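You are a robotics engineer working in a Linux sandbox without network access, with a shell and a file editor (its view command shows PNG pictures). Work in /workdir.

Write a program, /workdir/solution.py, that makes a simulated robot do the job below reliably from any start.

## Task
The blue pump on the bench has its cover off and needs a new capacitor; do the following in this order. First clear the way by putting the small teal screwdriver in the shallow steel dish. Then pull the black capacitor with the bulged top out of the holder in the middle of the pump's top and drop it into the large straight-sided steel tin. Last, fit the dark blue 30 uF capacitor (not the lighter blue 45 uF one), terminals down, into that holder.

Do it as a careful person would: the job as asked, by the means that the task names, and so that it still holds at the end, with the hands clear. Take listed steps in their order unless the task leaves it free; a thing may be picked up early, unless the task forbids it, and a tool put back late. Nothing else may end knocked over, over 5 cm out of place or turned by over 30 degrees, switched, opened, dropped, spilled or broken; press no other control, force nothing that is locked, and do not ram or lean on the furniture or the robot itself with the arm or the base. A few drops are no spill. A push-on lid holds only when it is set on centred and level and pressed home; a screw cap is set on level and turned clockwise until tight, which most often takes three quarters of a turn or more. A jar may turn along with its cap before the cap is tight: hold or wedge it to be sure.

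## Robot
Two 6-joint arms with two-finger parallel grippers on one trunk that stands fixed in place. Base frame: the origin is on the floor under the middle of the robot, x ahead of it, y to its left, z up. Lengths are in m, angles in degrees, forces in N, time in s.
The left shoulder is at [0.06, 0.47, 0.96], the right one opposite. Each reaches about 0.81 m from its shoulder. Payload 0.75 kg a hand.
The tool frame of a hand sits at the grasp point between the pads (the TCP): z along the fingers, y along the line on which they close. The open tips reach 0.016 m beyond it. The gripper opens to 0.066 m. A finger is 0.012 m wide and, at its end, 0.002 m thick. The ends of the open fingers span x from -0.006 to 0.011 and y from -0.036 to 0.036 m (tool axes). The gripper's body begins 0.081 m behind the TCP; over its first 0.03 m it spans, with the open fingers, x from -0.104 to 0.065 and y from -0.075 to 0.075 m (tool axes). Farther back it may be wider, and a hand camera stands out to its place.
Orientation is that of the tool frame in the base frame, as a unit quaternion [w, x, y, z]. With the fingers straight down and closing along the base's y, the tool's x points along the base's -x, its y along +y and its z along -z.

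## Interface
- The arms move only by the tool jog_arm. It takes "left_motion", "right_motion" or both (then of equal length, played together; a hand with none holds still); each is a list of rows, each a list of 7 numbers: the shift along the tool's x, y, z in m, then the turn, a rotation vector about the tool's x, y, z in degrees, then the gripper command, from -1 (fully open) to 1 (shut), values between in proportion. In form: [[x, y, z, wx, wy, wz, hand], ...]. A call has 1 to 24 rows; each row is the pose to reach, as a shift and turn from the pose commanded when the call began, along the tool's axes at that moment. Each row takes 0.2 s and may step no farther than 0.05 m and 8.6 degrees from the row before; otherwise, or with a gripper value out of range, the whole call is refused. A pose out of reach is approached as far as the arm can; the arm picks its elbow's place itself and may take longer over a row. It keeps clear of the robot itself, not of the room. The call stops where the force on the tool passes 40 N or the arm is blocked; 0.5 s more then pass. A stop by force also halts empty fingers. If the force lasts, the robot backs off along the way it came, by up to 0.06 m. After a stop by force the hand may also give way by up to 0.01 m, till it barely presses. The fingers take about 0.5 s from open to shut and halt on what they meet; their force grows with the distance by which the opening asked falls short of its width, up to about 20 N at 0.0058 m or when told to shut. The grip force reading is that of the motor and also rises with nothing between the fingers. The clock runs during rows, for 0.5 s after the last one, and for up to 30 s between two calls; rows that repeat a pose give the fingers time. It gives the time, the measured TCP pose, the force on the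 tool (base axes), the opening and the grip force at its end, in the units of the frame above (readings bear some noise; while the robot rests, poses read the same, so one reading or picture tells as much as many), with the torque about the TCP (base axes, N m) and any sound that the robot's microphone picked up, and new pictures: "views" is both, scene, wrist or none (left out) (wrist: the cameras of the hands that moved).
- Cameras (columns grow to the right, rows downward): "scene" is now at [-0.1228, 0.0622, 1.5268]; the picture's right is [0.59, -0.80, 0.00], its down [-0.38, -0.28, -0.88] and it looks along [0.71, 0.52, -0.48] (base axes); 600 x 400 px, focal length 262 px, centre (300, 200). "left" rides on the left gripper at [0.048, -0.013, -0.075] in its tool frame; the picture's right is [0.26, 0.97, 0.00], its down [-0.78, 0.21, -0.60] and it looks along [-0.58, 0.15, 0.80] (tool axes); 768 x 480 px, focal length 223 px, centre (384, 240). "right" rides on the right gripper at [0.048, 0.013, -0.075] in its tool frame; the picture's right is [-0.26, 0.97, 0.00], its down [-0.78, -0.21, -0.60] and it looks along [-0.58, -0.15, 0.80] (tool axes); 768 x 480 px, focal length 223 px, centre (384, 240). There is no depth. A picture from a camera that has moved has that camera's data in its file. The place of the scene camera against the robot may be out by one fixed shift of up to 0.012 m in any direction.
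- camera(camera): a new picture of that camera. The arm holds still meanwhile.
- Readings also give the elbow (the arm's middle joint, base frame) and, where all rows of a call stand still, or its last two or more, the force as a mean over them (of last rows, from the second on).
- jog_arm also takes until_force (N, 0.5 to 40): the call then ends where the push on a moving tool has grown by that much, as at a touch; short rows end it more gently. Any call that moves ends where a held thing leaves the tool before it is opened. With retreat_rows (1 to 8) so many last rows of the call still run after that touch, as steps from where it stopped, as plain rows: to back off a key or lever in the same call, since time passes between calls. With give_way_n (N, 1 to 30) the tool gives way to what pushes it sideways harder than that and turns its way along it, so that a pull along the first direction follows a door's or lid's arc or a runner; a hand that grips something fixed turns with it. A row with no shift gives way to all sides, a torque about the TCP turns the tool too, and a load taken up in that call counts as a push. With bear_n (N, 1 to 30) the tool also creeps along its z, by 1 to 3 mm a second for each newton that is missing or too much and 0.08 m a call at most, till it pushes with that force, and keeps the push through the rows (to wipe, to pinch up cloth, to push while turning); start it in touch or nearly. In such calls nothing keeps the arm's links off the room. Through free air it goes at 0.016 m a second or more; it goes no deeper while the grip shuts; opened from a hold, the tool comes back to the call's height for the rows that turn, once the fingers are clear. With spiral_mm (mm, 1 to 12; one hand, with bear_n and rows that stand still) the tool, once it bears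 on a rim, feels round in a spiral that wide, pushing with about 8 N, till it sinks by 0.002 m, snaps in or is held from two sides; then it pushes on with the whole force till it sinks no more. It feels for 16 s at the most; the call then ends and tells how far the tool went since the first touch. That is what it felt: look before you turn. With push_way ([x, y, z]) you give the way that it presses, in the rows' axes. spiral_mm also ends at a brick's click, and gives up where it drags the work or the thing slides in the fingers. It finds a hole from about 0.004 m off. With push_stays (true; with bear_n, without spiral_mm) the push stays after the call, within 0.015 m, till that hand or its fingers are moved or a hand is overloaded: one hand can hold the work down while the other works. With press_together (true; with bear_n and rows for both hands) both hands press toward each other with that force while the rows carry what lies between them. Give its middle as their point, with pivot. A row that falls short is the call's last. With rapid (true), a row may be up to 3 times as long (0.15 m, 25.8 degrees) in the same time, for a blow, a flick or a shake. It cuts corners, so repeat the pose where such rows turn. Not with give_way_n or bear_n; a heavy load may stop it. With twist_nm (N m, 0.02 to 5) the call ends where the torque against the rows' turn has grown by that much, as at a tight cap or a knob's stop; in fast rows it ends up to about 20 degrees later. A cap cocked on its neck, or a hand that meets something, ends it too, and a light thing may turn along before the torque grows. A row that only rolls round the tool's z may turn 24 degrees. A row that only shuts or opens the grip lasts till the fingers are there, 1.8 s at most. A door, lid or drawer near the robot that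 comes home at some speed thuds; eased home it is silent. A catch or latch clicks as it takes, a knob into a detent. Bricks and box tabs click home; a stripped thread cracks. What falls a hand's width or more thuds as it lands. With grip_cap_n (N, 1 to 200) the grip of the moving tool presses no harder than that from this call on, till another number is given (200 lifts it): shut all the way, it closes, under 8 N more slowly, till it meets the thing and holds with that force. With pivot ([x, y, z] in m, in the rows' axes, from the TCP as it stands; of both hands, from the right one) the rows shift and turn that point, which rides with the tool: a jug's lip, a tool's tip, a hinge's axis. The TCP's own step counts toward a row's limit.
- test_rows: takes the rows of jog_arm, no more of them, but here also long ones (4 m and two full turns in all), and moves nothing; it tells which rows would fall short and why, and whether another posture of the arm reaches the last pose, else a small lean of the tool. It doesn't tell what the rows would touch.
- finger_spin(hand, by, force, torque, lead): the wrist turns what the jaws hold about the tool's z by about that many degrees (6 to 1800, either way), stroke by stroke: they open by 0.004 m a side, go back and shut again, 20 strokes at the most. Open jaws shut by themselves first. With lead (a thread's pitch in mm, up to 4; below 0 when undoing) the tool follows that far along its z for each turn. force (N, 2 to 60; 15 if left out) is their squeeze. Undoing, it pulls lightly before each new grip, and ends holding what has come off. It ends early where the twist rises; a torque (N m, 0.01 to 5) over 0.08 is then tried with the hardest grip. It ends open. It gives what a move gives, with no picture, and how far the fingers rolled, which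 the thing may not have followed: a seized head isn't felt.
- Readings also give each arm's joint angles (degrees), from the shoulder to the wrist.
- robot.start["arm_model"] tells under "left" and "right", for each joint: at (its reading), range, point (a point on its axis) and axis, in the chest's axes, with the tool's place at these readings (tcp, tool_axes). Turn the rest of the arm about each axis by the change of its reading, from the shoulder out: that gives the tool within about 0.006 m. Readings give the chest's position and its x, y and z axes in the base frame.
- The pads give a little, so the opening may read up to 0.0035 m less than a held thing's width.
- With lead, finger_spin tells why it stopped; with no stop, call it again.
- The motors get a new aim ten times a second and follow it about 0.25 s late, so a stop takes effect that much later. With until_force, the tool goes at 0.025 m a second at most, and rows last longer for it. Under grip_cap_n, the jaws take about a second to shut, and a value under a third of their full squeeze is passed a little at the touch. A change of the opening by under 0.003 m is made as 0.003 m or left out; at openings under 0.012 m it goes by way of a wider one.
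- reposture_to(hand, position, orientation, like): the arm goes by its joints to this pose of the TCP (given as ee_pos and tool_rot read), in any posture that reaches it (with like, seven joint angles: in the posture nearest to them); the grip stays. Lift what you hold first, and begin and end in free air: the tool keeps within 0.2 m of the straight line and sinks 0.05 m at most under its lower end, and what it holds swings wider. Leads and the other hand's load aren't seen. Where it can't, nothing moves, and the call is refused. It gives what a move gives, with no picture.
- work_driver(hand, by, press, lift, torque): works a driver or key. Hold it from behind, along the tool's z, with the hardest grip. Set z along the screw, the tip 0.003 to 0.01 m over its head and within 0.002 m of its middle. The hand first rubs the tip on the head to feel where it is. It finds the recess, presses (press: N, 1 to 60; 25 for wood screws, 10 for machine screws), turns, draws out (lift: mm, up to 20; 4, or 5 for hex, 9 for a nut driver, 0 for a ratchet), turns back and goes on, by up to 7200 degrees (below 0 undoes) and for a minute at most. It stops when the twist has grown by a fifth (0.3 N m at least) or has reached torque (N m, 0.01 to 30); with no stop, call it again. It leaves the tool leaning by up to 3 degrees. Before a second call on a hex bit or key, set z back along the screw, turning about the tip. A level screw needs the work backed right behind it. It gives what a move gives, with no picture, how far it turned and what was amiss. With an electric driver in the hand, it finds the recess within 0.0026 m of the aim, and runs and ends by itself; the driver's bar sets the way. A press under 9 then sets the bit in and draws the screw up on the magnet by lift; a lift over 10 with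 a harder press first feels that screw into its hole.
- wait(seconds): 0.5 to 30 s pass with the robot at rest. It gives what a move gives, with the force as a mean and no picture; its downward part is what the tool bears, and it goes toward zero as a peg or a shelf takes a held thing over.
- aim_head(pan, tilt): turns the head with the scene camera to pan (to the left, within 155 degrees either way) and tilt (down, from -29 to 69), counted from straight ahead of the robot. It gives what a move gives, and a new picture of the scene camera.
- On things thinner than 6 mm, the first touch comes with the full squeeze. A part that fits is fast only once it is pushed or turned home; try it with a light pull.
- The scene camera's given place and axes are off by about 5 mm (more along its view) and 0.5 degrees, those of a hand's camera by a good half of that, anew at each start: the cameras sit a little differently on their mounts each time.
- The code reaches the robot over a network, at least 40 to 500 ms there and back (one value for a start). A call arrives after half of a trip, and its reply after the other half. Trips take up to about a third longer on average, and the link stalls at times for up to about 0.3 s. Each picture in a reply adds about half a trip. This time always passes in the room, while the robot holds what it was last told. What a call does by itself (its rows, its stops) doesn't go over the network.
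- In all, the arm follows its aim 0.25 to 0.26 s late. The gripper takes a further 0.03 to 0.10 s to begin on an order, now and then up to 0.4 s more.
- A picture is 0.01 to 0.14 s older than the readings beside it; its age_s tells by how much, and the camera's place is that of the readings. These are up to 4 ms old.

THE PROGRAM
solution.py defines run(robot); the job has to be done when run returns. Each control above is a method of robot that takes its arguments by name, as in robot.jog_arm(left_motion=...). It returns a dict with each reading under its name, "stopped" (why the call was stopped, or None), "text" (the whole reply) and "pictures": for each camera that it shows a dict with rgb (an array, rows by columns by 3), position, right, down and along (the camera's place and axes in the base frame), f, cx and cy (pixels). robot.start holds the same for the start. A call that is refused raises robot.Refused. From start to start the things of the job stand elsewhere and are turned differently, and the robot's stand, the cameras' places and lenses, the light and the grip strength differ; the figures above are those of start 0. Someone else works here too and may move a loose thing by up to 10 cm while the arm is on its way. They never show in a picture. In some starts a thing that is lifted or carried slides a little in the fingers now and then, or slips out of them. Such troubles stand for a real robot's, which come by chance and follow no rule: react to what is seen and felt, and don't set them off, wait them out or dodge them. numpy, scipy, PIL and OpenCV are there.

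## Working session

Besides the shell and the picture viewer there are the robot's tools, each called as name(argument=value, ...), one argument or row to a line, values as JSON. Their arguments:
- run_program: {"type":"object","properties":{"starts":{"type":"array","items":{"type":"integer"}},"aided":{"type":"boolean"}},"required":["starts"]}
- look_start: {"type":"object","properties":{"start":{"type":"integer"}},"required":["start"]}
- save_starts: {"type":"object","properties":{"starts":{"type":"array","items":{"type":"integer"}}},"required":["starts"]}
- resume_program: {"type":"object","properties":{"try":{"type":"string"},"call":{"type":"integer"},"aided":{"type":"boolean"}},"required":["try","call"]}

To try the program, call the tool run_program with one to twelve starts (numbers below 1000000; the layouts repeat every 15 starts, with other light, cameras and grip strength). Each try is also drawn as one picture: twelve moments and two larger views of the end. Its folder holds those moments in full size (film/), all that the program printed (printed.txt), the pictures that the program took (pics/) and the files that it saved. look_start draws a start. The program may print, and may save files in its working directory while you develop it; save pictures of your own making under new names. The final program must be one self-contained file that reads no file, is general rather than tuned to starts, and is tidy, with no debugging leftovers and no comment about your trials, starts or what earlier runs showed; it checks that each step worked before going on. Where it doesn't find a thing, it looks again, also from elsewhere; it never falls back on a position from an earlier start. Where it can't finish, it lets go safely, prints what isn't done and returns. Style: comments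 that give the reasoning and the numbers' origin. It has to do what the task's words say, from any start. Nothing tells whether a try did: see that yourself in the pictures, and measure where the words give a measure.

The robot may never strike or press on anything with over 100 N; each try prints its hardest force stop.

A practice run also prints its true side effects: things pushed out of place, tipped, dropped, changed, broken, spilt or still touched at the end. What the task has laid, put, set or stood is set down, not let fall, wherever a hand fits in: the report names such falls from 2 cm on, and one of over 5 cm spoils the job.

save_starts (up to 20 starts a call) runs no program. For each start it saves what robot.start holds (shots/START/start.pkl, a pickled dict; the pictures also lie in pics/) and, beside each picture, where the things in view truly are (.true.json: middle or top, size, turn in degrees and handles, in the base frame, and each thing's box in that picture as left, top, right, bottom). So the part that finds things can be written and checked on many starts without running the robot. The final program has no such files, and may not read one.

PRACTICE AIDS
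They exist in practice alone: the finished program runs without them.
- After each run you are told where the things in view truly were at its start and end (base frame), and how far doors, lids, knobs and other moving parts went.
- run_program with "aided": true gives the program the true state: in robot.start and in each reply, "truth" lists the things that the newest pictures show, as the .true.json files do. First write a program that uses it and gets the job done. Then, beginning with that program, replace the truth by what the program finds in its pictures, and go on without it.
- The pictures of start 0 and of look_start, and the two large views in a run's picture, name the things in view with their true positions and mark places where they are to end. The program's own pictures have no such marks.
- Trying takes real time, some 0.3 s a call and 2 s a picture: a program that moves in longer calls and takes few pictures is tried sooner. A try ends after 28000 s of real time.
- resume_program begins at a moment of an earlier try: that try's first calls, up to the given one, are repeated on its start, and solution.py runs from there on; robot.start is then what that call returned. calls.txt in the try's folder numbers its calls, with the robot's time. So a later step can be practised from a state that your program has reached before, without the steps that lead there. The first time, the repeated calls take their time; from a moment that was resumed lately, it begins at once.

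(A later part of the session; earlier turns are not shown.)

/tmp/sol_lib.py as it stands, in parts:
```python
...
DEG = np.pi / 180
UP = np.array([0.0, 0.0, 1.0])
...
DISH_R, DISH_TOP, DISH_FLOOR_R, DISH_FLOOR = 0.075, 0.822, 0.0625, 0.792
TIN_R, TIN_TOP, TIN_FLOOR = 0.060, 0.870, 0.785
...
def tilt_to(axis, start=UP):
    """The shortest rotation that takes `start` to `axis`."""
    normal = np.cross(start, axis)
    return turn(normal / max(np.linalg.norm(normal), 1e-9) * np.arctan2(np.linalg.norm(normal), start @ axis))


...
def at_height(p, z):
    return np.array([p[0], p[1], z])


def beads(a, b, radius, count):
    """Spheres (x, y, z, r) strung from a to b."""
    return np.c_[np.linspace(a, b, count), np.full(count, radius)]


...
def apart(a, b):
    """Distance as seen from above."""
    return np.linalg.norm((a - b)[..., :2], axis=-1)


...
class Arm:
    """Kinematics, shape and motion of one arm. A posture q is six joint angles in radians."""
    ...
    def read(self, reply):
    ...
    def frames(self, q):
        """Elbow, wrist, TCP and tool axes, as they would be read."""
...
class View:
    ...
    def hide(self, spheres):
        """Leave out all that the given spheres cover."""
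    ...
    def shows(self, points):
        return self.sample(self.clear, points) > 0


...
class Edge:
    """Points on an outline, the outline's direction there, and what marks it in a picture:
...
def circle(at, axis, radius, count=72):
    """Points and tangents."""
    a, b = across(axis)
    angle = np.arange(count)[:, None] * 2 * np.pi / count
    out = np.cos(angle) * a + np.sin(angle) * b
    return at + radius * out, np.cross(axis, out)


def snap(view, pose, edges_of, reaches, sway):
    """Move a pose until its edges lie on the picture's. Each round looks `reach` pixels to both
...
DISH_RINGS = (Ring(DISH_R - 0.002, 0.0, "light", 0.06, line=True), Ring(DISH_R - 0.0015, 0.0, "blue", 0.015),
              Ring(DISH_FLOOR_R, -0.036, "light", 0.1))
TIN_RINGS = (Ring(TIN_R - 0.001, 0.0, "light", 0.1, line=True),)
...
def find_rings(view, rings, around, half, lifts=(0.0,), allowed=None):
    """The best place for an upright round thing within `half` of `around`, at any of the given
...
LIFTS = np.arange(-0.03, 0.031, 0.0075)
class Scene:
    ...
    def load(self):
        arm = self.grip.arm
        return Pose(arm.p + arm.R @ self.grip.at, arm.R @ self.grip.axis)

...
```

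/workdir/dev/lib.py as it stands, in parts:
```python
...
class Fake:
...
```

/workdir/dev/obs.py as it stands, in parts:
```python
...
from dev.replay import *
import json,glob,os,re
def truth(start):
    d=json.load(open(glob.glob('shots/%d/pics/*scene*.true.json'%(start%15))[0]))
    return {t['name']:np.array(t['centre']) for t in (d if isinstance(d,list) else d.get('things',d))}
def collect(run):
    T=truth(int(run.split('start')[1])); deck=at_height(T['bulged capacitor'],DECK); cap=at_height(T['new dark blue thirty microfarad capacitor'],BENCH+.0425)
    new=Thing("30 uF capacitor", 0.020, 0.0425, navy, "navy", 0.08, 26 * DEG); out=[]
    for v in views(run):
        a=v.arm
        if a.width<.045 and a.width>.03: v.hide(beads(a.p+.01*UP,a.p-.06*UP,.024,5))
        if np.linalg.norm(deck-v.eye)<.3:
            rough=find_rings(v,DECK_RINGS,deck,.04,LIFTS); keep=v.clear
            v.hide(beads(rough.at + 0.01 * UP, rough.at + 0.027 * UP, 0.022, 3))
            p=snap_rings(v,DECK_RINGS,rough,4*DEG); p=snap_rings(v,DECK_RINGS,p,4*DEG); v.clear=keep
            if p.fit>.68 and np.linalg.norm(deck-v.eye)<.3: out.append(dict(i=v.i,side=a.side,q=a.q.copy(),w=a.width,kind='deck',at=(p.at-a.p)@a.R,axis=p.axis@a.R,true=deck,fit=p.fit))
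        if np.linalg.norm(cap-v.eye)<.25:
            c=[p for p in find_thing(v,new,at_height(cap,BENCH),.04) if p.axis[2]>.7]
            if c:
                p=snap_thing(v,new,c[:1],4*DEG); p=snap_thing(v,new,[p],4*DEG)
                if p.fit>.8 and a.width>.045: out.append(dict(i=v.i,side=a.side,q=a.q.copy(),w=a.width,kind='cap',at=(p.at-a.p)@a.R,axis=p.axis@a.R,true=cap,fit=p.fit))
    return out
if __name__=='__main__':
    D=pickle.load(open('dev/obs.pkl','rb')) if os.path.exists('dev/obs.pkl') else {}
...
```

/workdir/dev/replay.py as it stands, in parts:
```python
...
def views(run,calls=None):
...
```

```bash
cd /workdir && cat > dev/t20.py <<'E'
"""Vessel fits in the as-read frame."""
from dev.obs import *
from dev.t19a import ring_edges
np.set_printoptions(precision=1,suppress=True,linewidth=220)
for run in sys.argv[1:]:
    run='runs/'+run; T=truth(int(run.split('start')[1]))
    for v in views(run):
        a=v.arm
        if a.width<.045 and a.width>.03: v.hide(beads(a.p+.01*UP,a.p-.06*UP,.024,5))
        for name,rings,top,r in (('scrap tin',TIN_RINGS,TIN_TOP,TIN_R),('nut dish',DISH_RINGS,DISH_TOP,DISH_R)):
            true=at_height(T[name],top)
            if apart(a.p,true)>.11 or a.p[2]>1.03: continue
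            g=[find_rings(v,rings,true,.13,l) for l in LIFTS.reshape(3,3)]
            s=''
            for sway in (.5*DEG,2*DEG):
                p=max((snap(v,p,ring_edges(v,rings),(8,6,4,3,2),sway) for p in g),key=lambda p:p.fit); p=snap(v,p,ring_edges(v,rings),(8,6,4,3,2),sway)
                s+=' | %.2f %s %s'%(p.fit,(p.at-true)*1000,p.axis[:2]/DEG)
            print(run[5:],v.i,name,'votes',np.array([p.fit*10 for p in g]),'seen %.2f'%v.shows(circle(p.at,p.axis,r)[0]).mean(),s)
E
cat > dev/t19a.py <<'E'
from dev.lib import *
def ring_edges(view,rings):
    return lambda at,axis:[Edge(*circle(at + ring.rise * axis, axis, ring.radius), at + ring.rise * axis, getattr(view, ring.image), ring.contrast, ring.line) for ring in rings]
E
python3 -m dev.t20 016_start7 016_start9 012_start5 012_start9 012_start7 010_start5
```

```text
016_start7 21 nut dish votes [3.8 3.7 2.7] seen 0.57  | 0.73 [ 1.8 -5.1 -3.6] [-0.2 -0. ] | 0.74 [ 1.4 -6.5 -1.7] [-1.1 -1.4]
016_start7 23 nut dish votes [3.4 4.8 3.2] seen 0.57  | 0.77 [-3.7 -0.4 -2.5] [-0.3 -0.1] | 0.80 [-4.4 -1.3 -2.7] [-1.3 -1.5]
016_start7 30 nut dish votes [4.4 6.4 2.9] seen 0.86  | 0.70 [-1.6 -5.5 -3.4] [-0.4  0.1] | 0.81 [-3.2 -4.7 -3.3] [-4.2  2. ]
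016_start7 50 scrap tin votes [2.2 1.9 1.6] seen 0.15  | 0.00 [ 17.  -26.5 -30. ] [0. 0.] | 0.00 [ 17.  -26.5 -30. ] [0. 0.]
016_start7 52 scrap tin votes [2.3 5.1 5. ] seen 0.29  | 1.00 [ 3.9 -6.7 13.6] [0. 0.] | 1.00 [ 3.8 -6.6 13.3] [0.2 0.2]
016_start7 60 scrap tin votes [0.5 2.6 5.2] seen 0.86  | 0.87 [10.1 -0.3 13. ] [-0.1  0.6] | 1.00 [11.   0.6 11.6] [1.4 4.2]
016_start9 20 nut dish votes [2.8 4.5 4.3] seen 0.58  | 0.65 [10.3 -6.9 13.8] [-0.1 -0.1] | 0.77 [ 6.9 -9.  11.9] [-6.8 -5.3]
016_start9 22 nut dish votes [2.1 3.4 2.8] seen 0.53  | 0.68 [ -96.6 -132.8  -25.4] [-0. -0.] | 0.79 [ 8.4 -9.5  9.8] [-0.8 -5.2]
016_start9 29 nut dish votes [2.9 5.  5.7] seen 0.82  | 0.72 [10.3 -7.2 14.5] [-0.6 -0.2] | 0.72 [ 8.1 -6.2 13.4] [-4.8  1.3]
016_start9 45 scrap tin votes [3.9 4.2 3.7] seen 0.33  | 1.00 [ -1.  -11.4   3.2] [0. 0.] | 1.00 [ -1.  -11.4   3. ] [0.1 0.2]
016_start9 47 scrap tin votes [2.5 3.7 3.7] seen 0.29  | 1.00 [ -3.3 -11.2   6.3] [-0.  0.] | 1.00 [ -3.4 -11.2   5.9] [0.  0.3]
016_start9 52 scrap tin votes [1.  3.4 5. ] seen 0.92  | 1.00 [ -3.2 -14.5  11.6] [-1.   0.3] | 1.00 [ -2.7 -15.1  10.2] [-2.4  0.5]
012_start5 32 nut dish votes [3.3 3.5 2.7] seen 0.62  | 0.63 [ -9.   -7.7 -11.7] [ 0.4 -0.2] | 0.74 [ -0.  -11.7  -3.7] [ 7.  -2.5]
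012_start5 34 nut dish votes [3.8 4.5 2.5] seen 0.56  | 0.64 [-5.2 -0.7 -6.2] [0.  0.3] | 0.79 [-6.8 -3.6 -8.8] [-0.7 -5.4]
012_start5 37 nut dish votes [4.  4.7 3.1] seen 0.61  | 0.62 [-4.5  0.  -5.4] [0.1 0.4] | 0.65 [-4.1  0.3 -5.3] [0.4 0.7]
012_start5 40 nut dish votes [3.6 4.5 2.7] seen 0.61  | 0.62 [-5.9 -3.8 -6.2] [-0.   0.1] | 0.82 [-4.4 -8.7 -6.1] [ 2.7 -6.4]
012_start5 42 nut dish votes [4.5 5.2 2.5] seen 0.65  | 0.75 [-6.9 -8.6 -6.4] [-0.2 -0.3] | 0.77 [-6.1 -9.8 -7.4] [ 2.4 -2.6]
012_start5 57 scrap tin votes [1.1 4.7 2. ] seen 0.49  | 1.00 [10.4 -1.3  4.8] [0.  0.2] | 1.00 [10.6 -0.9  4.2] [-0.   1.3]
012_start5 59 scrap tin votes [2.3 3.2 2.3] seen 0.22  | 0.81 [5.3 1.9 0.4] [0. 0.] | 0.81 [5.4 1.9 0.4] [0.1 0.1]
012_start5 61 scrap tin votes [2.3 2.9 1.7] seen 0.53  | 0.92 [5.1 3.5 1.2] [-0.2  0.1] | 0.97 [3.9 2.8 1.6] [-1.5 -1.2]
012_start5 64 scrap tin votes [0.9 2.2 1.8] seen 0.69  | 1.00 [6.7 3.4 3.6] [-0.1  0.7] | 0.99 [6.4 3.3 2.2] [-1.2  2.3]
012_start5 66 scrap tin votes [0.8 3.4 1.2] seen 0.86  | 1.00 [8.5 2.1 7.4] [-0.3  0.6] | 1.00 [8.4 1.1 5.2] [-1.6  2.1]
012_start9 18 nut dish votes [2.8 4.3 4.5] seen 0.62  | 0.70 [10.7 -7.6 14.4] [ 0.  -0.2] | 0.79 [  7.7 -10.3  14.2] [-4.9 -5. ]
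012_start9 20 nut dish votes [2.7 4.1 3.2] seen 0.57  | 0.74 [ 8.4 -7.1  8.2] [-0.1  0.1] | 0.72 [ 7.2 -8.3  8.4] [-1.4 -1.4]
012_start9 23 nut dish votes [2.7 3.8 2.6] seen 0.61  | 0.58 [11.9 -7.6  2.8] [-0.   0.1] | 0.67 [ 5.5 -9.2  7. ] [-1.9 -1.6]
012_start9 26 nut dish votes [3.  5.2 3.7] seen 0.65  | 0.69 [ 8.9 -7.2  9.7] [-0.1  0.2] | 0.70 [ 8.4 -6.1  9.6] [-0.6  1.4]
012_start9 28 nut dish votes [2.8 5.1 5. ] seen 0.68  | 0.68 [10.5 -7.1 14.2] [-0.3 -0.3] | 0.80 [ 9.1 -8.5 13.2] [-3.3 -3.5]
012_start9 42 scrap tin votes [3.  2.7 2.4] seen 0.17  | 0.00 [ 26. -22. -30.] [0. 0.] | 0.00 [ 26. -22. -30.] [0. 0.]
012_start9 44 scrap tin votes [1.6 2.3 1.4] seen 0.29  | 0.80 [ -4.4 -10.5   6.2] [-0.  0.] | 0.80 [ -4.6 -10.6   6.1] [-0.5  0.2]
012_start9 46 scrap tin votes [2.2 4.9 2.2] seen 0.57  | 0.90 [ -6.9 -10.5   7.3] [-0.3  0.1] | 0.90 [ -6.4 -11.3   5.6] [-1.6  0.2]
012_start9 49 scrap tin votes [1.1 5.4 2. ] seen 0.69  | 1.00 [ -4.9 -12.3   7.8] [-0.6  0.2] | 1.00 [ -5.  -12.5   6.7] [-2.   0.4]
012_start9 51 scrap tin votes [1.1 4.8 4.3] seen 0.86  | 1.00 [ -2.6 -12.9  10.3] [-0.8  0.2] | 1.00 [ -2.4 -13.5   9. ] [-2.3  0.3]
012_start7 18 nut dish votes [3.2 3.3 3.1] seen 0.64  | 0.60 [ 1.8 -8.9 -6.5] [ 0.2 -0. ] | 0.62 [ 2.6 -8.5 -7. ] [1.6 0.7]
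012_start7 20 nut dish votes [3.2 4.2 2.8] seen 0.57  | 0.69 [-6.5  0.9 -4.2] [-0.3 -0.1] | 0.71 [-8.6 -1.7 -7. ] [-2.1 -5.7]
012_start7 23 nut dish votes [3.3 4.1 2.9] seen 0.60  | 0.52 [-7.8  4.3 -6.4] [-0.2 -0.2] | 0.60 [-12.4   3.2  -7.1] [-5.7 -1.6]
012_start7 26 nut dish votes [3.4 4.4 2.8] seen 0.61  | 0.76 [-6.2  0.1 -3.9] [-0.3 -0.1] | 0.86 [-7.6 -2.9 -4.2] [-2.  -4.1]
012_start7 28 nut dish votes [4.3 5.7 3. ] seen 0.67  | 0.72 [-3.5 -4.7 -4.8] [-0.6  0.1] | 0.73 [-4.8 -5.8 -5.6] [-2.8 -2. ]
010_start5 21 nut dish votes [3.1 5.2 4.1] seen 0.69  | 0.74 [ 7.6 -3.2  5.8] [-0.4 -0. ] | 0.81 [ 5.8 -1.2  5.2] [-3.9  3.4]
010_start5 23 nut dish votes [3.  4.3 2.7] seen 0.53  | 0.75 [ 3.5 -0.6  0.3] [-0.3  0.9] | 0.81 [ 3.6  1.  -1.1] [-0.7  4.3]
010_start5 27 nut dish votes [2.8 4.5 2.6] seen 0.56  | 0.69 [ 3.   1.  -0.5] [-0.2  1.1] | 0.78 [ 2.   3.2 -1.4] [-2.3  4.4]
010_start5 31 nut dish votes [3.6 4.4 2.8] seen 0.62  | 0.63 [ 5.5 -1.8  1.5] [-0.2 -0. ] | 0.69 [2.4 0.4 2.1] [-4.6  2.9]
```

```bash
cd /workdir && python3 - <<'E'
from dev.ed import sub
s=open('dev/obs.py').read()
s=s.replace("    return out\n","""        for name,rings,top,r in (('scrap tin',TIN_RINGS,TIN_TOP,TIN_R),('nut dish',DISH_RINGS,DISH_TOP,DISH_R)):
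            true=at_height(T[name],top)
            if apart(a.p,true)>.11 or a.p[2]>1.03: continue
            g=[find_rings(v,rings,true,.03,l) for l in LIFTS.reshape(3,3)]
            p=max((snap(v,p,ring_edges(v,rings),(8,6,4,3,2),2*DEG) for p in g),key=lambda p:p.fit); p=snap(v,p,ring_edges(v,rings),(8,6,4,3,2),2*DEG)
            if p.fit>.6: out.append(dict(i=v.i,side=a.side,q=a.q.copy(),w=a.width,kind=name[-4:].strip(),at=(p.at-a.p)@a.R,axis=p.axis@a.R,true=true,fit=p.fit))
    return out
""").replace("import json,glob","from dev.t19a import ring_edges\nimport json,glob")
open('dev/obs.py','w').write(s)
E
rm dev/obs.pkl; python3 -m dev.obs >/dev/null; cat > dev/cal2.py <<'E'
from dev.obs import *
D=pickle.load(open('dev/obs.pkl','rb'))
np.set_printoptions(precision=1,suppress=True,linewidth=220)
def trial(sig,proc,landmark,show=False):
  A=[];B=[];C=[]
  for run,obs in D.items():
    for side in ('left','right'):
        O=[o for o in obs if o['side']==side]
        if len(O)<4: continue
        arm=Arm(Fake(pickle.load(open(run+'/r_log.pkl','rb'))[0][2]),side)
        skew,rise=np.eye(3),0.; b=np.zeros(8); P=np.diag(np.r_[np.array(sig)*DEG,.1,.1]**2); last=None
        for o in O:
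            p,R=arm.frames(o['q'])[2:]
            at=p+rise*UP+R@skew@o['at']; ax=R@skew@o['axis']
            e1=np.r_[(at-o['true'])*1000,ax[:2]/DEG]
            if o['kind'] in('deck','cap'): skew=R.T@tilt_to(UP,ax)@R@skew
            at=p+rise*UP+R@skew@o['at']; rise+=o['true'][2]-at[2]
            def miss(b):
                p,R=arm.frames(o['q']+b[:6])[2:]
                return np.r_[p+R@o['at']-o['true']-np.r_[b[6:],0],(R@o['axis'])[:2]]
            m=miss(b); e2=m*np.r_[[1000]*3,1/DEG,1/DEG]; e0=miss(0*b)*np.r_[[1000]*3,1/DEG,1/DEG]
            H=np.array([miss(b+s)-m for s in 1e-5*np.eye(8)]).T/1e-5
            dq=0 if last is None else np.abs(o['q']-last).max()
            P=P+np.diag(np.r_[np.array(proc)*DEG,0,0]**2)
            N=np.diag({'deck':[landmark,landmark,.0004,.3*DEG,.3*DEG],'cap':[9,9,.002,1*DEG,1*DEG],'tin':[9,9,.004,4*DEG,4*DEG],'dish':[9,9,.004,4*DEG,4*DEG]}[o['kind']])**2
            K=P@H.T@np.linalg.inv(H@P@H.T+N); b=b-K@m; P=P-K@H@P
            if dq>25*DEG:
                if show and max(abs(e1[2]),abs(e2[2]))>9: print(run[5:],o['i'],o['kind'],'raw',e0,'skew',e1,'joint',e2,b[:6]/DEG)
                if o['kind'] in('tin','dish'): e0[3:]=e1[3:]=e2[3:]=np.nan
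                A.append(e1); B.append(e2); C.append(e0)
            last=o['q']
  f=lambda X:'%s max %s'%(np.sqrt(np.nanmean(np.array(X)**2,0)),np.nanmax(np.abs(X),0))
  if show: print('raw',f(C)); print('skew',f(A))
  print(sig,proc,landmark,f(B))
trial([0,1,1,3,2,3],[0,.1,.1,.1,.1,.1],.002,True)
for sig in ([0,1,1,3,2,3],[0,.5,.7,3,2,3],[0,.5,.5,3,1,3],[0,.3,.5,2.5,2.5,2.5]):
  for proc in ([0,.1,.1,.1,.1,.1],[0,.05,.1,.2,.2,.2]):
    for l in (9,.002): trial(sig,proc,l)
E
python3 -m dev.cal2
```

```text
008_start30 28 dish raw [-10.4  -7.5  -0.8  -0.9   4.1] skew [-11.8 -10.5 -10.4   0.5   7.2] joint [-1.5  8.9  6.8 -3.2  3.1] [ 0.  -0.5  0.1 -1.4  3.2 -1.9]
009_start5 9 deck raw [ 8.8 -7.3 -7.1 -1.3  1.4] skew [11.1 -3.6  9.9 -2.2 -0.6] joint [ 2.9 -1.4  7.6 -0.8 -1.2] [ 0.   0.4 -1.7  2.9  0.7 -1.1]
010_start5 9 deck raw [ 8.9 -7.6 -6.1 -1.2  1.2] skew [11.4 -3.7 10.5 -2.1 -0.6] joint [ 3.2 -1.7  8.1 -0.8 -1.2] [ 0.   0.6 -2.   2.7  0.7 -0.8]
012_start5 57 tin raw [10.6 -0.9  4.2 -0.1  1.3] skew [15.5 -2.3 17.3 -2.6  2.4] joint [ 7.   1.5 -3.3  0.8 -1.1] [ 0.   0.4 -1.3  2.4 -0.2 -0.3]
012_start5 70 cap raw [ -6.8   1.7 -16.3  -0.4   1.3] skew [ -8.    8.7 -22.   -0.   -1.5] joint [ 6.3  0.6 -4.5 -1.5 -0.5] [ 0.   0.1 -1.3  2.6 -0.  -0.3]
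012_start9 68 deck raw [ 1.6 -8.5 21.1 -1.8 -3.6] skew [ -2.6 -13.5  13.7   0.3  -1. ] joint [-4.3 -2.6  8.   1.3 -2.4] [ 0.  -0.2  1.1 -3.8  0.6 -1.3]
016_start7 21 dish raw [ 1.4 -6.5 -1.8 -1.1 -1.4] skew [ -9.8 -10.8  -0.1   5.2   1.4] joint [ 5.6  3.6  9.3  2.8 -5.7] [ 0.   0.4 -1.1  3.8  3.5  4.3]
016_start7 33 deck raw [  8.1   3.3 -13.2  -5.5   1.9] skew [ -9.3  -1.8 -11.2   1.3   4. ] joint [-5.4  1.4  0.7  0.2 -0.6] [ 0.   1.  -1.6  3.3  3.2  4.7]
016_start7 52 tin raw [ 3.8 -6.6 13.3  0.2  0.2] skew [12.5 -9.1 18.8 -6.3  1.8] joint [ 10.7 -10.3   2.2  -1.2  -3.2] [ 0.   1.4 -1.8  3.5  3.1  4.3]
016_start7 65 cap raw [  3.4   3.7 -28.5  -3.1   3. ] skew [-14.   15.2 -38.1   2.1  -1.2] joint [ -0.2  10.3 -11.9   1.6  -1.4] [ 0.   0.4 -1.1  3.7  3.2  4.1]
016_start7 95 deck raw [ 3.6  5.9  1.5 -3.2  5.9] skew [-8.   5.9 18.5  2.4  5.7] joint [-3.7 -2.3 14.6  1.9  4.6] [0.  0.3 2.  4.  2.6 0.9]
016_start9 45 tin raw [ -1.  -11.4   3.    0.1   0.2] skew [ -4.8 -10.5 -10.5   1.6  -0.1] joint [ -8.3   3.2 -10.    3.    0.1] [ 0.   0.4 -0.1 -2.9  0.5  0.4]
016_start9 68 deck raw [ 5.2 -3.9 16.3 -0.6 -0.1] skew [ 0.1 -8.  10.7  1.8  1.8] joint [0.1 1.  6.5 1.9 1.3] [ 0.  -0.2  1.6 -2.4 -0.2  0. ]
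raw [5.8 6.4 9.5 2.5 2.1] max [11.7 20.9 28.5  5.8  5.9]
skew [5.9 8.1 8.  1.5 1.5] max [15.5 21.4 38.1  3.5  5.7]
[0, 1, 1, 3, 2, 3] [0, 0.1, 0.1, 0.1, 0.1, 0.1] 0.002 [4.3 4.9 4.4 1.1 1.3] max [14.1 21.2 14.6  3.6  4.6]
[0, 1, 1, 3, 2, 3] [0, 0.1, 0.1, 0.1, 0.1, 0.1] 9 [7.2 9.7 4.5 1.1 1.3] max [18.3 24.8 14.2  3.5  4.6]
[0, 1, 1, 3, 2, 3] [0, 0.1, 0.1, 0.1, 0.1, 0.1] 0.002 [4.3 4.9 4.4 1.1 1.3] max [14.1 21.2 14.6  3.6  4.6]
[0, 1, 1, 3, 2, 3] [0, 0.05, 0.1, 0.2, 0.2, 0.2] 9 [7.2 9.6 4.5 1.1 1.3] max [17.9 24.6 13.8  3.4  4.6]
[0, 1, 1, 3, 2, 3] [0, 0.05, 0.1, 0.2, 0.2, 0.2] 0.002 [4.3 4.8 4.5 1.1 1.3] max [14.5 21.2 14.3  3.5  4.5]
[0, 0.5, 0.7, 3, 2, 3] [0, 0.1, 0.1, 0.1, 0.1, 0.1] 9 [7.1 9.5 4.4 1.1 1.3] max [18.4 25.  14.1  3.5  4.6]
[0, 0.5, 0.7, 3, 2, 3] [0, 0.1, 0.1, 0.1, 0.1, 0.1] 0.002 [4.2 4.6 4.4 1.1 1.3] max [13.3 19.6 14.5  3.6  4.6]
[0, 0.5, 0.7, 3, 2, 3] [0, 0.05, 0.1, 0.2, 0.2, 0.2] 9 [7.1 9.4 4.4 1.1 1.3] max [17.8 24.8 13.9  3.5  4.6]
[0, 0.5, 0.7, 3, 2, 3] [0, 0.05, 0.1, 0.2, 0.2, 0.2] 0.002 [4.2 4.6 4.4 1.1 1.3] max [13.5 19.5 14.3  3.5  4.5]
[0, 0.5, 0.5, 3, 1, 3] [0, 0.1, 0.1, 0.1, 0.1, 0.1] 9 [7.1 9.4 4.4 1.1 1.3] max [18.6 24.9 14.1  3.5  4.6]
[0, 0.5, 0.5, 3, 1, 3] [0, 0.1, 0.1, 0.1, 0.1, 0.1] 0.002 [4.1 4.5 4.4 1.1 1.3] max [12.9 20.6 14.5  3.6  4.6]
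[0, 0.5, 0.5, 3, 1, 3] [0, 0.05, 0.1, 0.2, 0.2, 0.2] 9 [7.  9.3 4.4 1.1 1.3] max [18.5 24.8 14.   3.5  4.6]
[0, 0.5, 0.5, 3, 1, 3] [0, 0.05, 0.1, 0.2, 0.2, 0.2] 0.002 [4.2 4.5 4.4 1.1 1.3] max [13.1 20.5 14.4  3.6  4.5]
[0, 0.3, 0.5, 2.5, 2.5, 2.5] [0, 0.1, 0.1, 0.1, 0.1, 0.1] 9 [7.1 9.3 4.4 1.1 1.3] max [18.8 25.1 14.1  3.5  4.6]
[0, 0.3, 0.5, 2.5, 2.5, 2.5] [0, 0.1, 0.1, 0.1, 0.1, 0.1] 0.002 [4.2 4.4 4.3 1.1 1.3] max [12.9 18.3 14.4  3.6  4.6]
[0, 0.3, 0.5, 2.5, 2.5, 2.5] [0, 0.05, 0.1, 0.2, 0.2, 0.2] 9 [7.  9.2 4.4 1.1 1.3] max [18.7 25.  14.   3.5  4.6]
[0, 0.3, 0.5, 2.5, 2.5, 2.5] [0, 0.05, 0.1, 0.2, 0.2, 0.2] 0.002 [4.2 4.3 4.4 1.1 1.3] max [13.  18.2 14.3  3.5  4.5]
```

```bash
cd /workdir && cat > dev/cal3.py <<'E'
from dev.obs import *
D=pickle.load(open('dev/obs.pkl','rb'))
np.set_printoptions(precision=1,suppress=True,linewidth=220)
def trial(sig,base,grow,deckn,capn,ves):
  B=[];S=[];Rz=[]
  for run,obs in D.items():
    for side in ('left','right'):
        O=[o for o in obs if o['side']==side]
        if len(O)<4: continue
        arm=Arm(Fake(pickle.load(open(run+'/r_log.pkl','rb'))[0][2]),side)
        b=np.zeros(8); P=np.diag(np.r_[np.array(sig)*DEG,1,1]**2); last=None
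        for o in O:
            def miss(b):
                p,R=arm.frames(o['q']+b[:6])[2:]
                return np.r_[p+R@o['at']-o['true']-np.r_[b[6:],0],(R@o['axis'])[:2]]
            m=miss(b); e2=m*np.r_[[1000]*3,1/DEG,1/DEG]
            H=np.array([miss(b+s)-m for s in 1e-5*np.eye(8)]).T/1e-5
            dq=0 if last is None else np.abs(o['q']-last).max()
            P=P+np.diag(np.r_[np.array(sig)*DEG*(base+grow*dq),0,0]**2)
            N=np.diag({'deck':deckn,'cap':capn,'tin':ves,'dish':ves}[o['kind']])**2
            K=P@H.T@np.linalg.inv(H@P@H.T+N); b=b-K@m; P=P-K@H@P
            if o['kind']=='deck': Rz.append(miss(b)*np.r_[[1000]*3,1/DEG,1/DEG])
            if o['kind'] in('tin','dish'): e2[3:]=np.nan; e2[:2]=np.nan
            if last is not None: (B if dq>25*DEG else S).append(e2)
            last=o['q']
  f=lambda X:'%s max %s'%(np.sqrt(np.nanmean(np.array(X)**2,0)),np.nanmax(np.abs(X),0))
  print(sig,base,grow,'far',f(B),'near',np.sqrt(np.nanmean(np.array(S)**2,0)),'resid',np.abs(Rz).max(0)[2:])
d=[.002,.002,.0004,.4*DEG,.4*DEG]; c=[9,9,.002,1*DEG,1*DEG]; v=[9,9,.004,4*DEG,4*DEG]
for sig in ([0,.5,.7,2.5,2.5,2.5],[0,.5,1,3,1.5,2.5],[.5,.5,1,3,1.5,2.5]):
  for base,grow in ((.05,0),(.05,.1),(.05,.2),(.1,.2),(.1,.4)): trial(sig,base,grow,d,c,v)
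E
python3 -m dev.cal3
```

```text
[0, 0.5, 0.7, 2.5, 2.5, 2.5] 0.05 0 far [3.7 2.1 4.3 1.1 1.3] max [10.7  8.7 13.4  3.7  4.6] near [2.2 2.7 2.4 1.  1.1] resid [2.7 3.5 5.4]
[0, 0.5, 0.7, 2.5, 2.5, 2.5] 0.05 0.1 far [3.5 2.4 4.5 1.1 1.2] max [10.7 10.1 18.7  3.5  4.3] near [2.5 2.8 2.3 1.  1.1] resid [2.3 3.1 3.7]
[0, 0.5, 0.7, 2.5, 2.5, 2.5] 0.05 0.2 far [3.7 2.8 4.8 1.2 1.2] max [10.6  9.9 21.5  3.5  4.3] near [2.9 2.8 2.3 1.  1.1] resid [1.9 2.8 3. ]
[0, 0.5, 0.7, 2.5, 2.5, 2.5] 0.1 0.2 far [3.9 2.9 4.7 1.2 1.3] max [10.5 10.2 20.4  3.5  4.6] near [2.9 2.8 2.2 1.  1.1] resid [1.2 2.4 2.8]
[0, 0.5, 0.7, 2.5, 2.5, 2.5] 0.1 0.4 far [5.  3.6 5.1 1.4 1.3] max [14.4 11.3 22.7  3.5  4.4] near [3.3 2.8 2.3 1.  1.1] resid [1.2 2.1 2.2]
[0, 0.5, 1, 3, 1.5, 2.5] 0.05 0 far [3.7 2.1 4.3 1.1 1.3] max [10.4  9.2 13.2  3.7  4.6] near [2.3 2.7 2.4 1.  1.1] resid [2.4 3.4 5.2]
[0, 0.5, 1, 3, 1.5, 2.5] 0.05 0.1 far [3.5 2.5 4.5 1.1 1.3] max [10.4 10.1 17.3  3.6  4.9] near [2.6 2.8 2.3 1.  1.1] resid [2.  3.  3.5]
[0, 0.5, 1, 3, 1.5, 2.5] 0.05 0.2 far [3.6 3.  4.8 1.2 1.3] max [10.3 10.7 19.5  3.5  5.2] near [2.8 2.7 2.3 1.  1.1] resid [1.7 2.7 2.9]
[0, 0.5, 1, 3, 1.5, 2.5] 0.1 0.2 far [3.8 3.2 4.7 1.2 1.4] max [10.2 10.3 18.1  3.5  5.6] near [2.8 2.8 2.2 1.  1. ] resid [1.  2.3 2.7]
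[0, 0.5, 1, 3, 1.5, 2.5] 0.1 0.4 far [4.7 4.1 5.1 1.4 1.4] max [12.4 13.1 19.8  3.5  5.6] near [3.  2.8 2.3 1.  1.1] resid [1.1 2.1 2.3]
[0.5, 0.5, 1, 3, 1.5, 2.5] 0.05 0 far [3.6 2.  4.3 1.1 1.3] max [10.3  8.3 13.2  3.7  4.6] near [2.3 2.6 2.4 1.  1.1] resid [2.4 3.4 5.2]
[0.5, 0.5, 1, 3, 1.5, 2.5] 0.05 0.1 far [3.5 2.4 4.5 1.1 1.3] max [10.3  9.3 17.3  3.6  4.9] near [2.5 2.6 2.3 1.  1.1] resid [2.  2.9 3.4]
[0.5, 0.5, 1, 3, 1.5, 2.5] 0.05 0.2 far [3.6 3.  4.8 1.2 1.3] max [10.2 10.7 19.4  3.5  5.2] near [2.7 2.6 2.3 1.  1.1] resid [1.7 2.5 2.7]
[0.5, 0.5, 1, 3, 1.5, 2.5] 0.1 0.2 far [3.7 3.2 4.7 1.2 1.4] max [10.  10.4 18.   3.5  5.6] near [2.6 2.7 2.2 1.  1.1] resid [1.1 1.9 2.4]
[0.5, 0.5, 1, 3, 1.5, 2.5] 0.1 0.4 far [4.7 4.1 5.1 1.4 1.4] max [12.4 13.2 19.7  3.5  5.5] near [2.8 2.9 2.3 1.  1.1] resid [1.2 1.5 2.3]
```

```bash
cd /workdir && python3 - <<'E'
from dev.obs import *
D=pickle.load(open('dev/obs.pkl','rb'))
np.set_printoptions(precision=1,suppress=True,linewidth=220)
for run in ('runs/016_start7','runs/016_start9','runs/012_start5'):
    arm=Arm(Fake(pickle.load(open(run+'/r_log.pkl','rb'))[0][2]),'left')
    for o in D[run]:
        if o['kind'] in('dish','tin'): continue
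        p,R=arm.frames(o['q'])[2:]
        print(run[5:],o['i'],o['kind'],'%.2f'%o['fit'],np.round(o['q']/DEG).astype(int),(p+R@o['at']-o['true'])*1000,(R@o['axis'])[:2]/DEG,'%.3f'%o['w'])
E
```

```text
016_start7 5 deck 0.75 [ 30 -17  85  21  68 153] [16.1 -1.3 -1.2] [-6.1  2.6] 0.066
016_start7 7 deck 0.91 [ 31  -8  70   6  89 159] [11.  -1.1 -4.4] [-5.3  2.1] 0.032
016_start7 10 deck 0.88 [ 33  -5  80   3  80 160] [ 4.8  1.9 -4.7] [-5.4  2.8] 0.032
016_start7 17 deck 0.78 [ 35  -3  83   2  75 161] [ 2.5  3.4 -3.9] [-6.1  3. ] 0.013
016_start7 33 deck 0.80 [10 -2 80 54 89 98] [  8.1   3.3 -13.2] [-5.5  1.9] 0.061
016_start7 36 deck 0.88 [18  2 86 51 83 92] [  1.    5.5 -10.6] [-5.9  1.8] 0.061
016_start7 38 deck 0.89 [22  3 89 51 77 91] [-1.7  6.6 -9.5] [-6.2  1.7] 0.061
016_start7 44 deck 0.82 [24  3 86 50 78 94] [ 0.9  6.8 -8. ] [-6.1  2.9] 0.038
016_start7 65 cap 1.00 [-4 39 66 57 80 71] [  3.4   3.7 -28.5] [-3.1  3. ] 0.060
016_start7 70 cap 0.93 [-4 41 70 56 83 64] [ -2.3   6.3 -22.4] [-4.4 -0. ] 0.060
016_start7 74 cap 0.97 [ 1 49 68 58 82 58] [ -6.4   9.5 -18. ] [-5.1 -0.2] 0.060
016_start7 80 cap 0.92 [ 4 50 70 60 77 55] [ -6.9   9.9 -16.2] [-5.7  0.8] 0.060
016_start7 95 deck 0.77 [17  8 71 57 94 96] [3.6 5.9 1.5] [-3.2  5.9] 0.035
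016_start7 97 deck 0.87 [23  3 81 55 80 97] [ 5.3  6.7 -8. ] [-8.3  2.6] 0.035
016_start7 99 deck 0.91 [23  2 83 55 78 95] [ 4.8  6.5 -8.7] [-7.6  3.4] 0.035
016_start7 102 deck 0.90 [24  3 84 54 78 95] [ 3.3  6.8 -7.1] [-8.1  2.2] 0.035
016_start7 103 deck 0.90 [24  3 84 54 78 95] [ 3.4  6.7 -7. ] [-8.   1.8] 0.035
016_start7 105 deck 0.91 [24  3 83 54 79 93] [  3.8   6.4 -10.1] [-8.5  2.4] 0.035
016_start7 107 deck 0.89 [24  3 91 56 74 86] [-2.2  6.7 -8.9] [-7.   1.3] 0.035
016_start7 109 deck 0.76 [23  4 94 58 72 83] [-4.3  7.5 -9.7] [-6.6  1.8] 0.035
016_start7 114 deck 0.80 [10  2 80 56 92 88] [  4.7   4.5 -14. ] [-5.3  1.7] 0.066
016_start9 5 deck 0.74 [-40 -15  84  22  68 153] [ 4.5 -0.6 11.1] [-2.3 -1.5] 0.066
016_start9 7 deck 0.89 [-52   9  56  36  93 129] [ 4.9 -2.2 13.9] [-3.1 -1.5] 0.032
016_start9 9 deck 0.90 [-43  10  62  26  84 135] [ 3.5 -3.4 11.6] [-2.8 -1.4] 0.032
016_start9 11 deck 0.91 [-41  10  70  25  76 134] [ 2.6 -5.7 11. ] [-2.6 -1.3] 0.032
016_start9 16 deck 0.84 [-40  12  64  25  79 136] [ 2.7 -5.  10.9] [-2.7 -1.3] 0.013
016_start9 32 deck 0.80 [-53   7  66  54  89 111] [ 6.  -5.  15.3] [-3.5 -1.5] 0.060
016_start9 34 deck 0.82 [-48   8  77  55  78 105] [ 4.  -7.7 13.6] [-3.3 -1.6] 0.060
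016_start9 36 deck 0.82 [-44  10  80  56  72 103] [ 2.6 -8.8 12.5] [-3.2 -1.3] 0.060
016_start9 41 deck 0.74 [-43  11  75  54  73 107] [ 3.8 -7.9 12.9] [-1.2 -1. ] 0.039
016_start9 54 cap 0.96 [-56  35  74  56  42 102] [  3.1 -13.3   5.9] [-4.4  0.6] 0.061
016_start9 56 cap 0.89 [-54  44  69  60  39  98] [ -0.6 -13.9   5. ] [-3.9  0.2] 0.061
016_start9 58 cap 0.83 [-53  52  60  59  38 100] [ -2.4 -13.4   4.1] [-3.1 -0.1] 0.061
016_start9 68 deck 0.69 [-46  10  60  49  86 117] [ 5.2 -3.9 16.3] [-0.6 -0.1] 0.038
016_start9 70 deck 0.76 [-41  11  66  47  78 115] [ 5.3 -4.8  9.8] [1.6 1.5] 0.038
016_start9 73 deck 0.76 [-40  11  65  46  78 117] [ 5.3 -4.2 13.1] [-0.  -0.1] 0.038
016_start9 75 deck 0.77 [-40  11  67  46  77 116] [ 5.  -4.8 12.4] [-0.5  0. ] 0.038
016_start9 76 deck 0.74 [-40  11  67  46  77 116] [ 5.1 -4.7 12.4] [-0.3  0.1] 0.038
016_start9 82 deck 0.72 [-41  11  70  49  76 112] [ 4.9 -6.  12.8] [-0.4 -0.6] 0.038
016_start9 84 deck 0.75 [-42  11  71  50  76 109] [ 4.4 -6.6 12.5] [-1.3 -0.8] 0.038
016_start9 86 deck 0.71 [-42  10  81  54  69 101] [ 3.  -8.8 12.1] [-2.2 -1. ] 0.038
016_start9 90 deck 0.83 [-52   7  67  53  89 109] [ 5.8 -4.9 15.6] [-3.4 -1.2] 0.066
012_start5 4 deck 0.79 [ 33 -24  91  23  70 151] [  6.8  -8.4 -18. ] [-0.1  2.2] 0.066
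012_start5 6 deck 0.88 [ 40 -16  85  11  79 161] [  7.7  -8.8 -13.9] [-0.6  2.2] 0.032
012_start5 8 deck 0.91 [ 43 -14  94   9  67 162] [  5.6  -5.6 -12. ] [-1.   2.5] 0.032
012_start5 10 deck 0.91 [ 45 -12 100   8  59 162] [  3.9  -3.  -11.2] [-1.2  2.9] 0.032
012_start5 16 deck 0.91 [ 46 -10  97   7  60 163] [  4.4  -3.3 -10.9] [-1.2  2.7] 0.000
012_start5 19 deck 0.89 [ 42 -16  85   8  79 162] [  8.1  -8.6 -13.6] [-0.6  2. ] 0.032
012_start5 22 deck 0.92 [ 43 -14  94   9  67 161] [  5.4  -5.5 -12.2] [-1.   2.7] 0.032
012_start5 24 deck 0.91 [ 45 -11  99   8  59 162] [  3.8  -3.  -11.2] [-1.3  2.8] 0.032
012_start5 30 deck 0.87 [ 46 -10  95   7  61 163] [  4.3  -3.6 -11. ] [-1.2  2.6] 0.013
012_start5 44 deck 0.79 [ 45 -25 101  17  54 155] [  6.9  -5.  -14.2] [-0.7  2.1] 0.062
012_start5 46 deck 0.85 [ 48 -18 106  19  42 153] [  3.9  -1.2 -11.4] [-0.8  2.6] 0.062
012_start5 48 deck 0.82 [ 50 -13 107  19  37 153] [  2.2   0.1 -10. ] [-1.1  2.2] 0.062
012_start5 53 deck 0.76 [ 51 -11  97  14  44 159] [ 4.4 -1.5 -9. ] [-0.6  2.7] 0.039
012_start5 70 cap 0.80 [  1   4 121  63  44  76] [ -6.8   1.7 -16.3] [-0.4  1.3] 0.061
012_start5 73 cap 0.91 [  5  16 122  81  38  59] [ -5.4   7.1 -14.4] [-0.3  0.8] 0.061
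012_start5 75 cap 0.85 [  9  23 119  88  36  54] [ -4.8   7.2 -12.4] [-0.   1.1] 0.061
012_start5 83 deck 0.83 [ 39 -14  83  26  74 151] [  4.4 -13.6 -10.1] [-2.6 -1.7] 0.038
012_start5 91 deck 0.78 [ 45  -4  80  26  68 146] [ 5.3 -3.2 -7.7] [-0.8  4. ] 0.038
012_start5 94 deck 0.82 [ 47  -5  83  21  63 146] [ 5.5 -2.9 -9.2] [-1.3  5.4] 0.038
012_start5 97 deck 0.82 [ 48  -5  82  20  64 147] [ 5.8 -2.9 -8.9] [-1.   5.8] 0.038
012_start5 99 deck 0.76 [ 48  -5  94  22  54 142] [  3.8  -1.6 -10.3] [-1.2  2.6] 0.038
012_start5 102 deck 0.90 [ 44 -11  90  22  63 143] [  5.9  -4.9 -12.1] [-0.7  2.4] 0.053
012_start5 104 deck 0.80 [ 40 -14  82  24  75 143] [  8.   -8.  -15.5] [-0.5  1.9] 0.053
```

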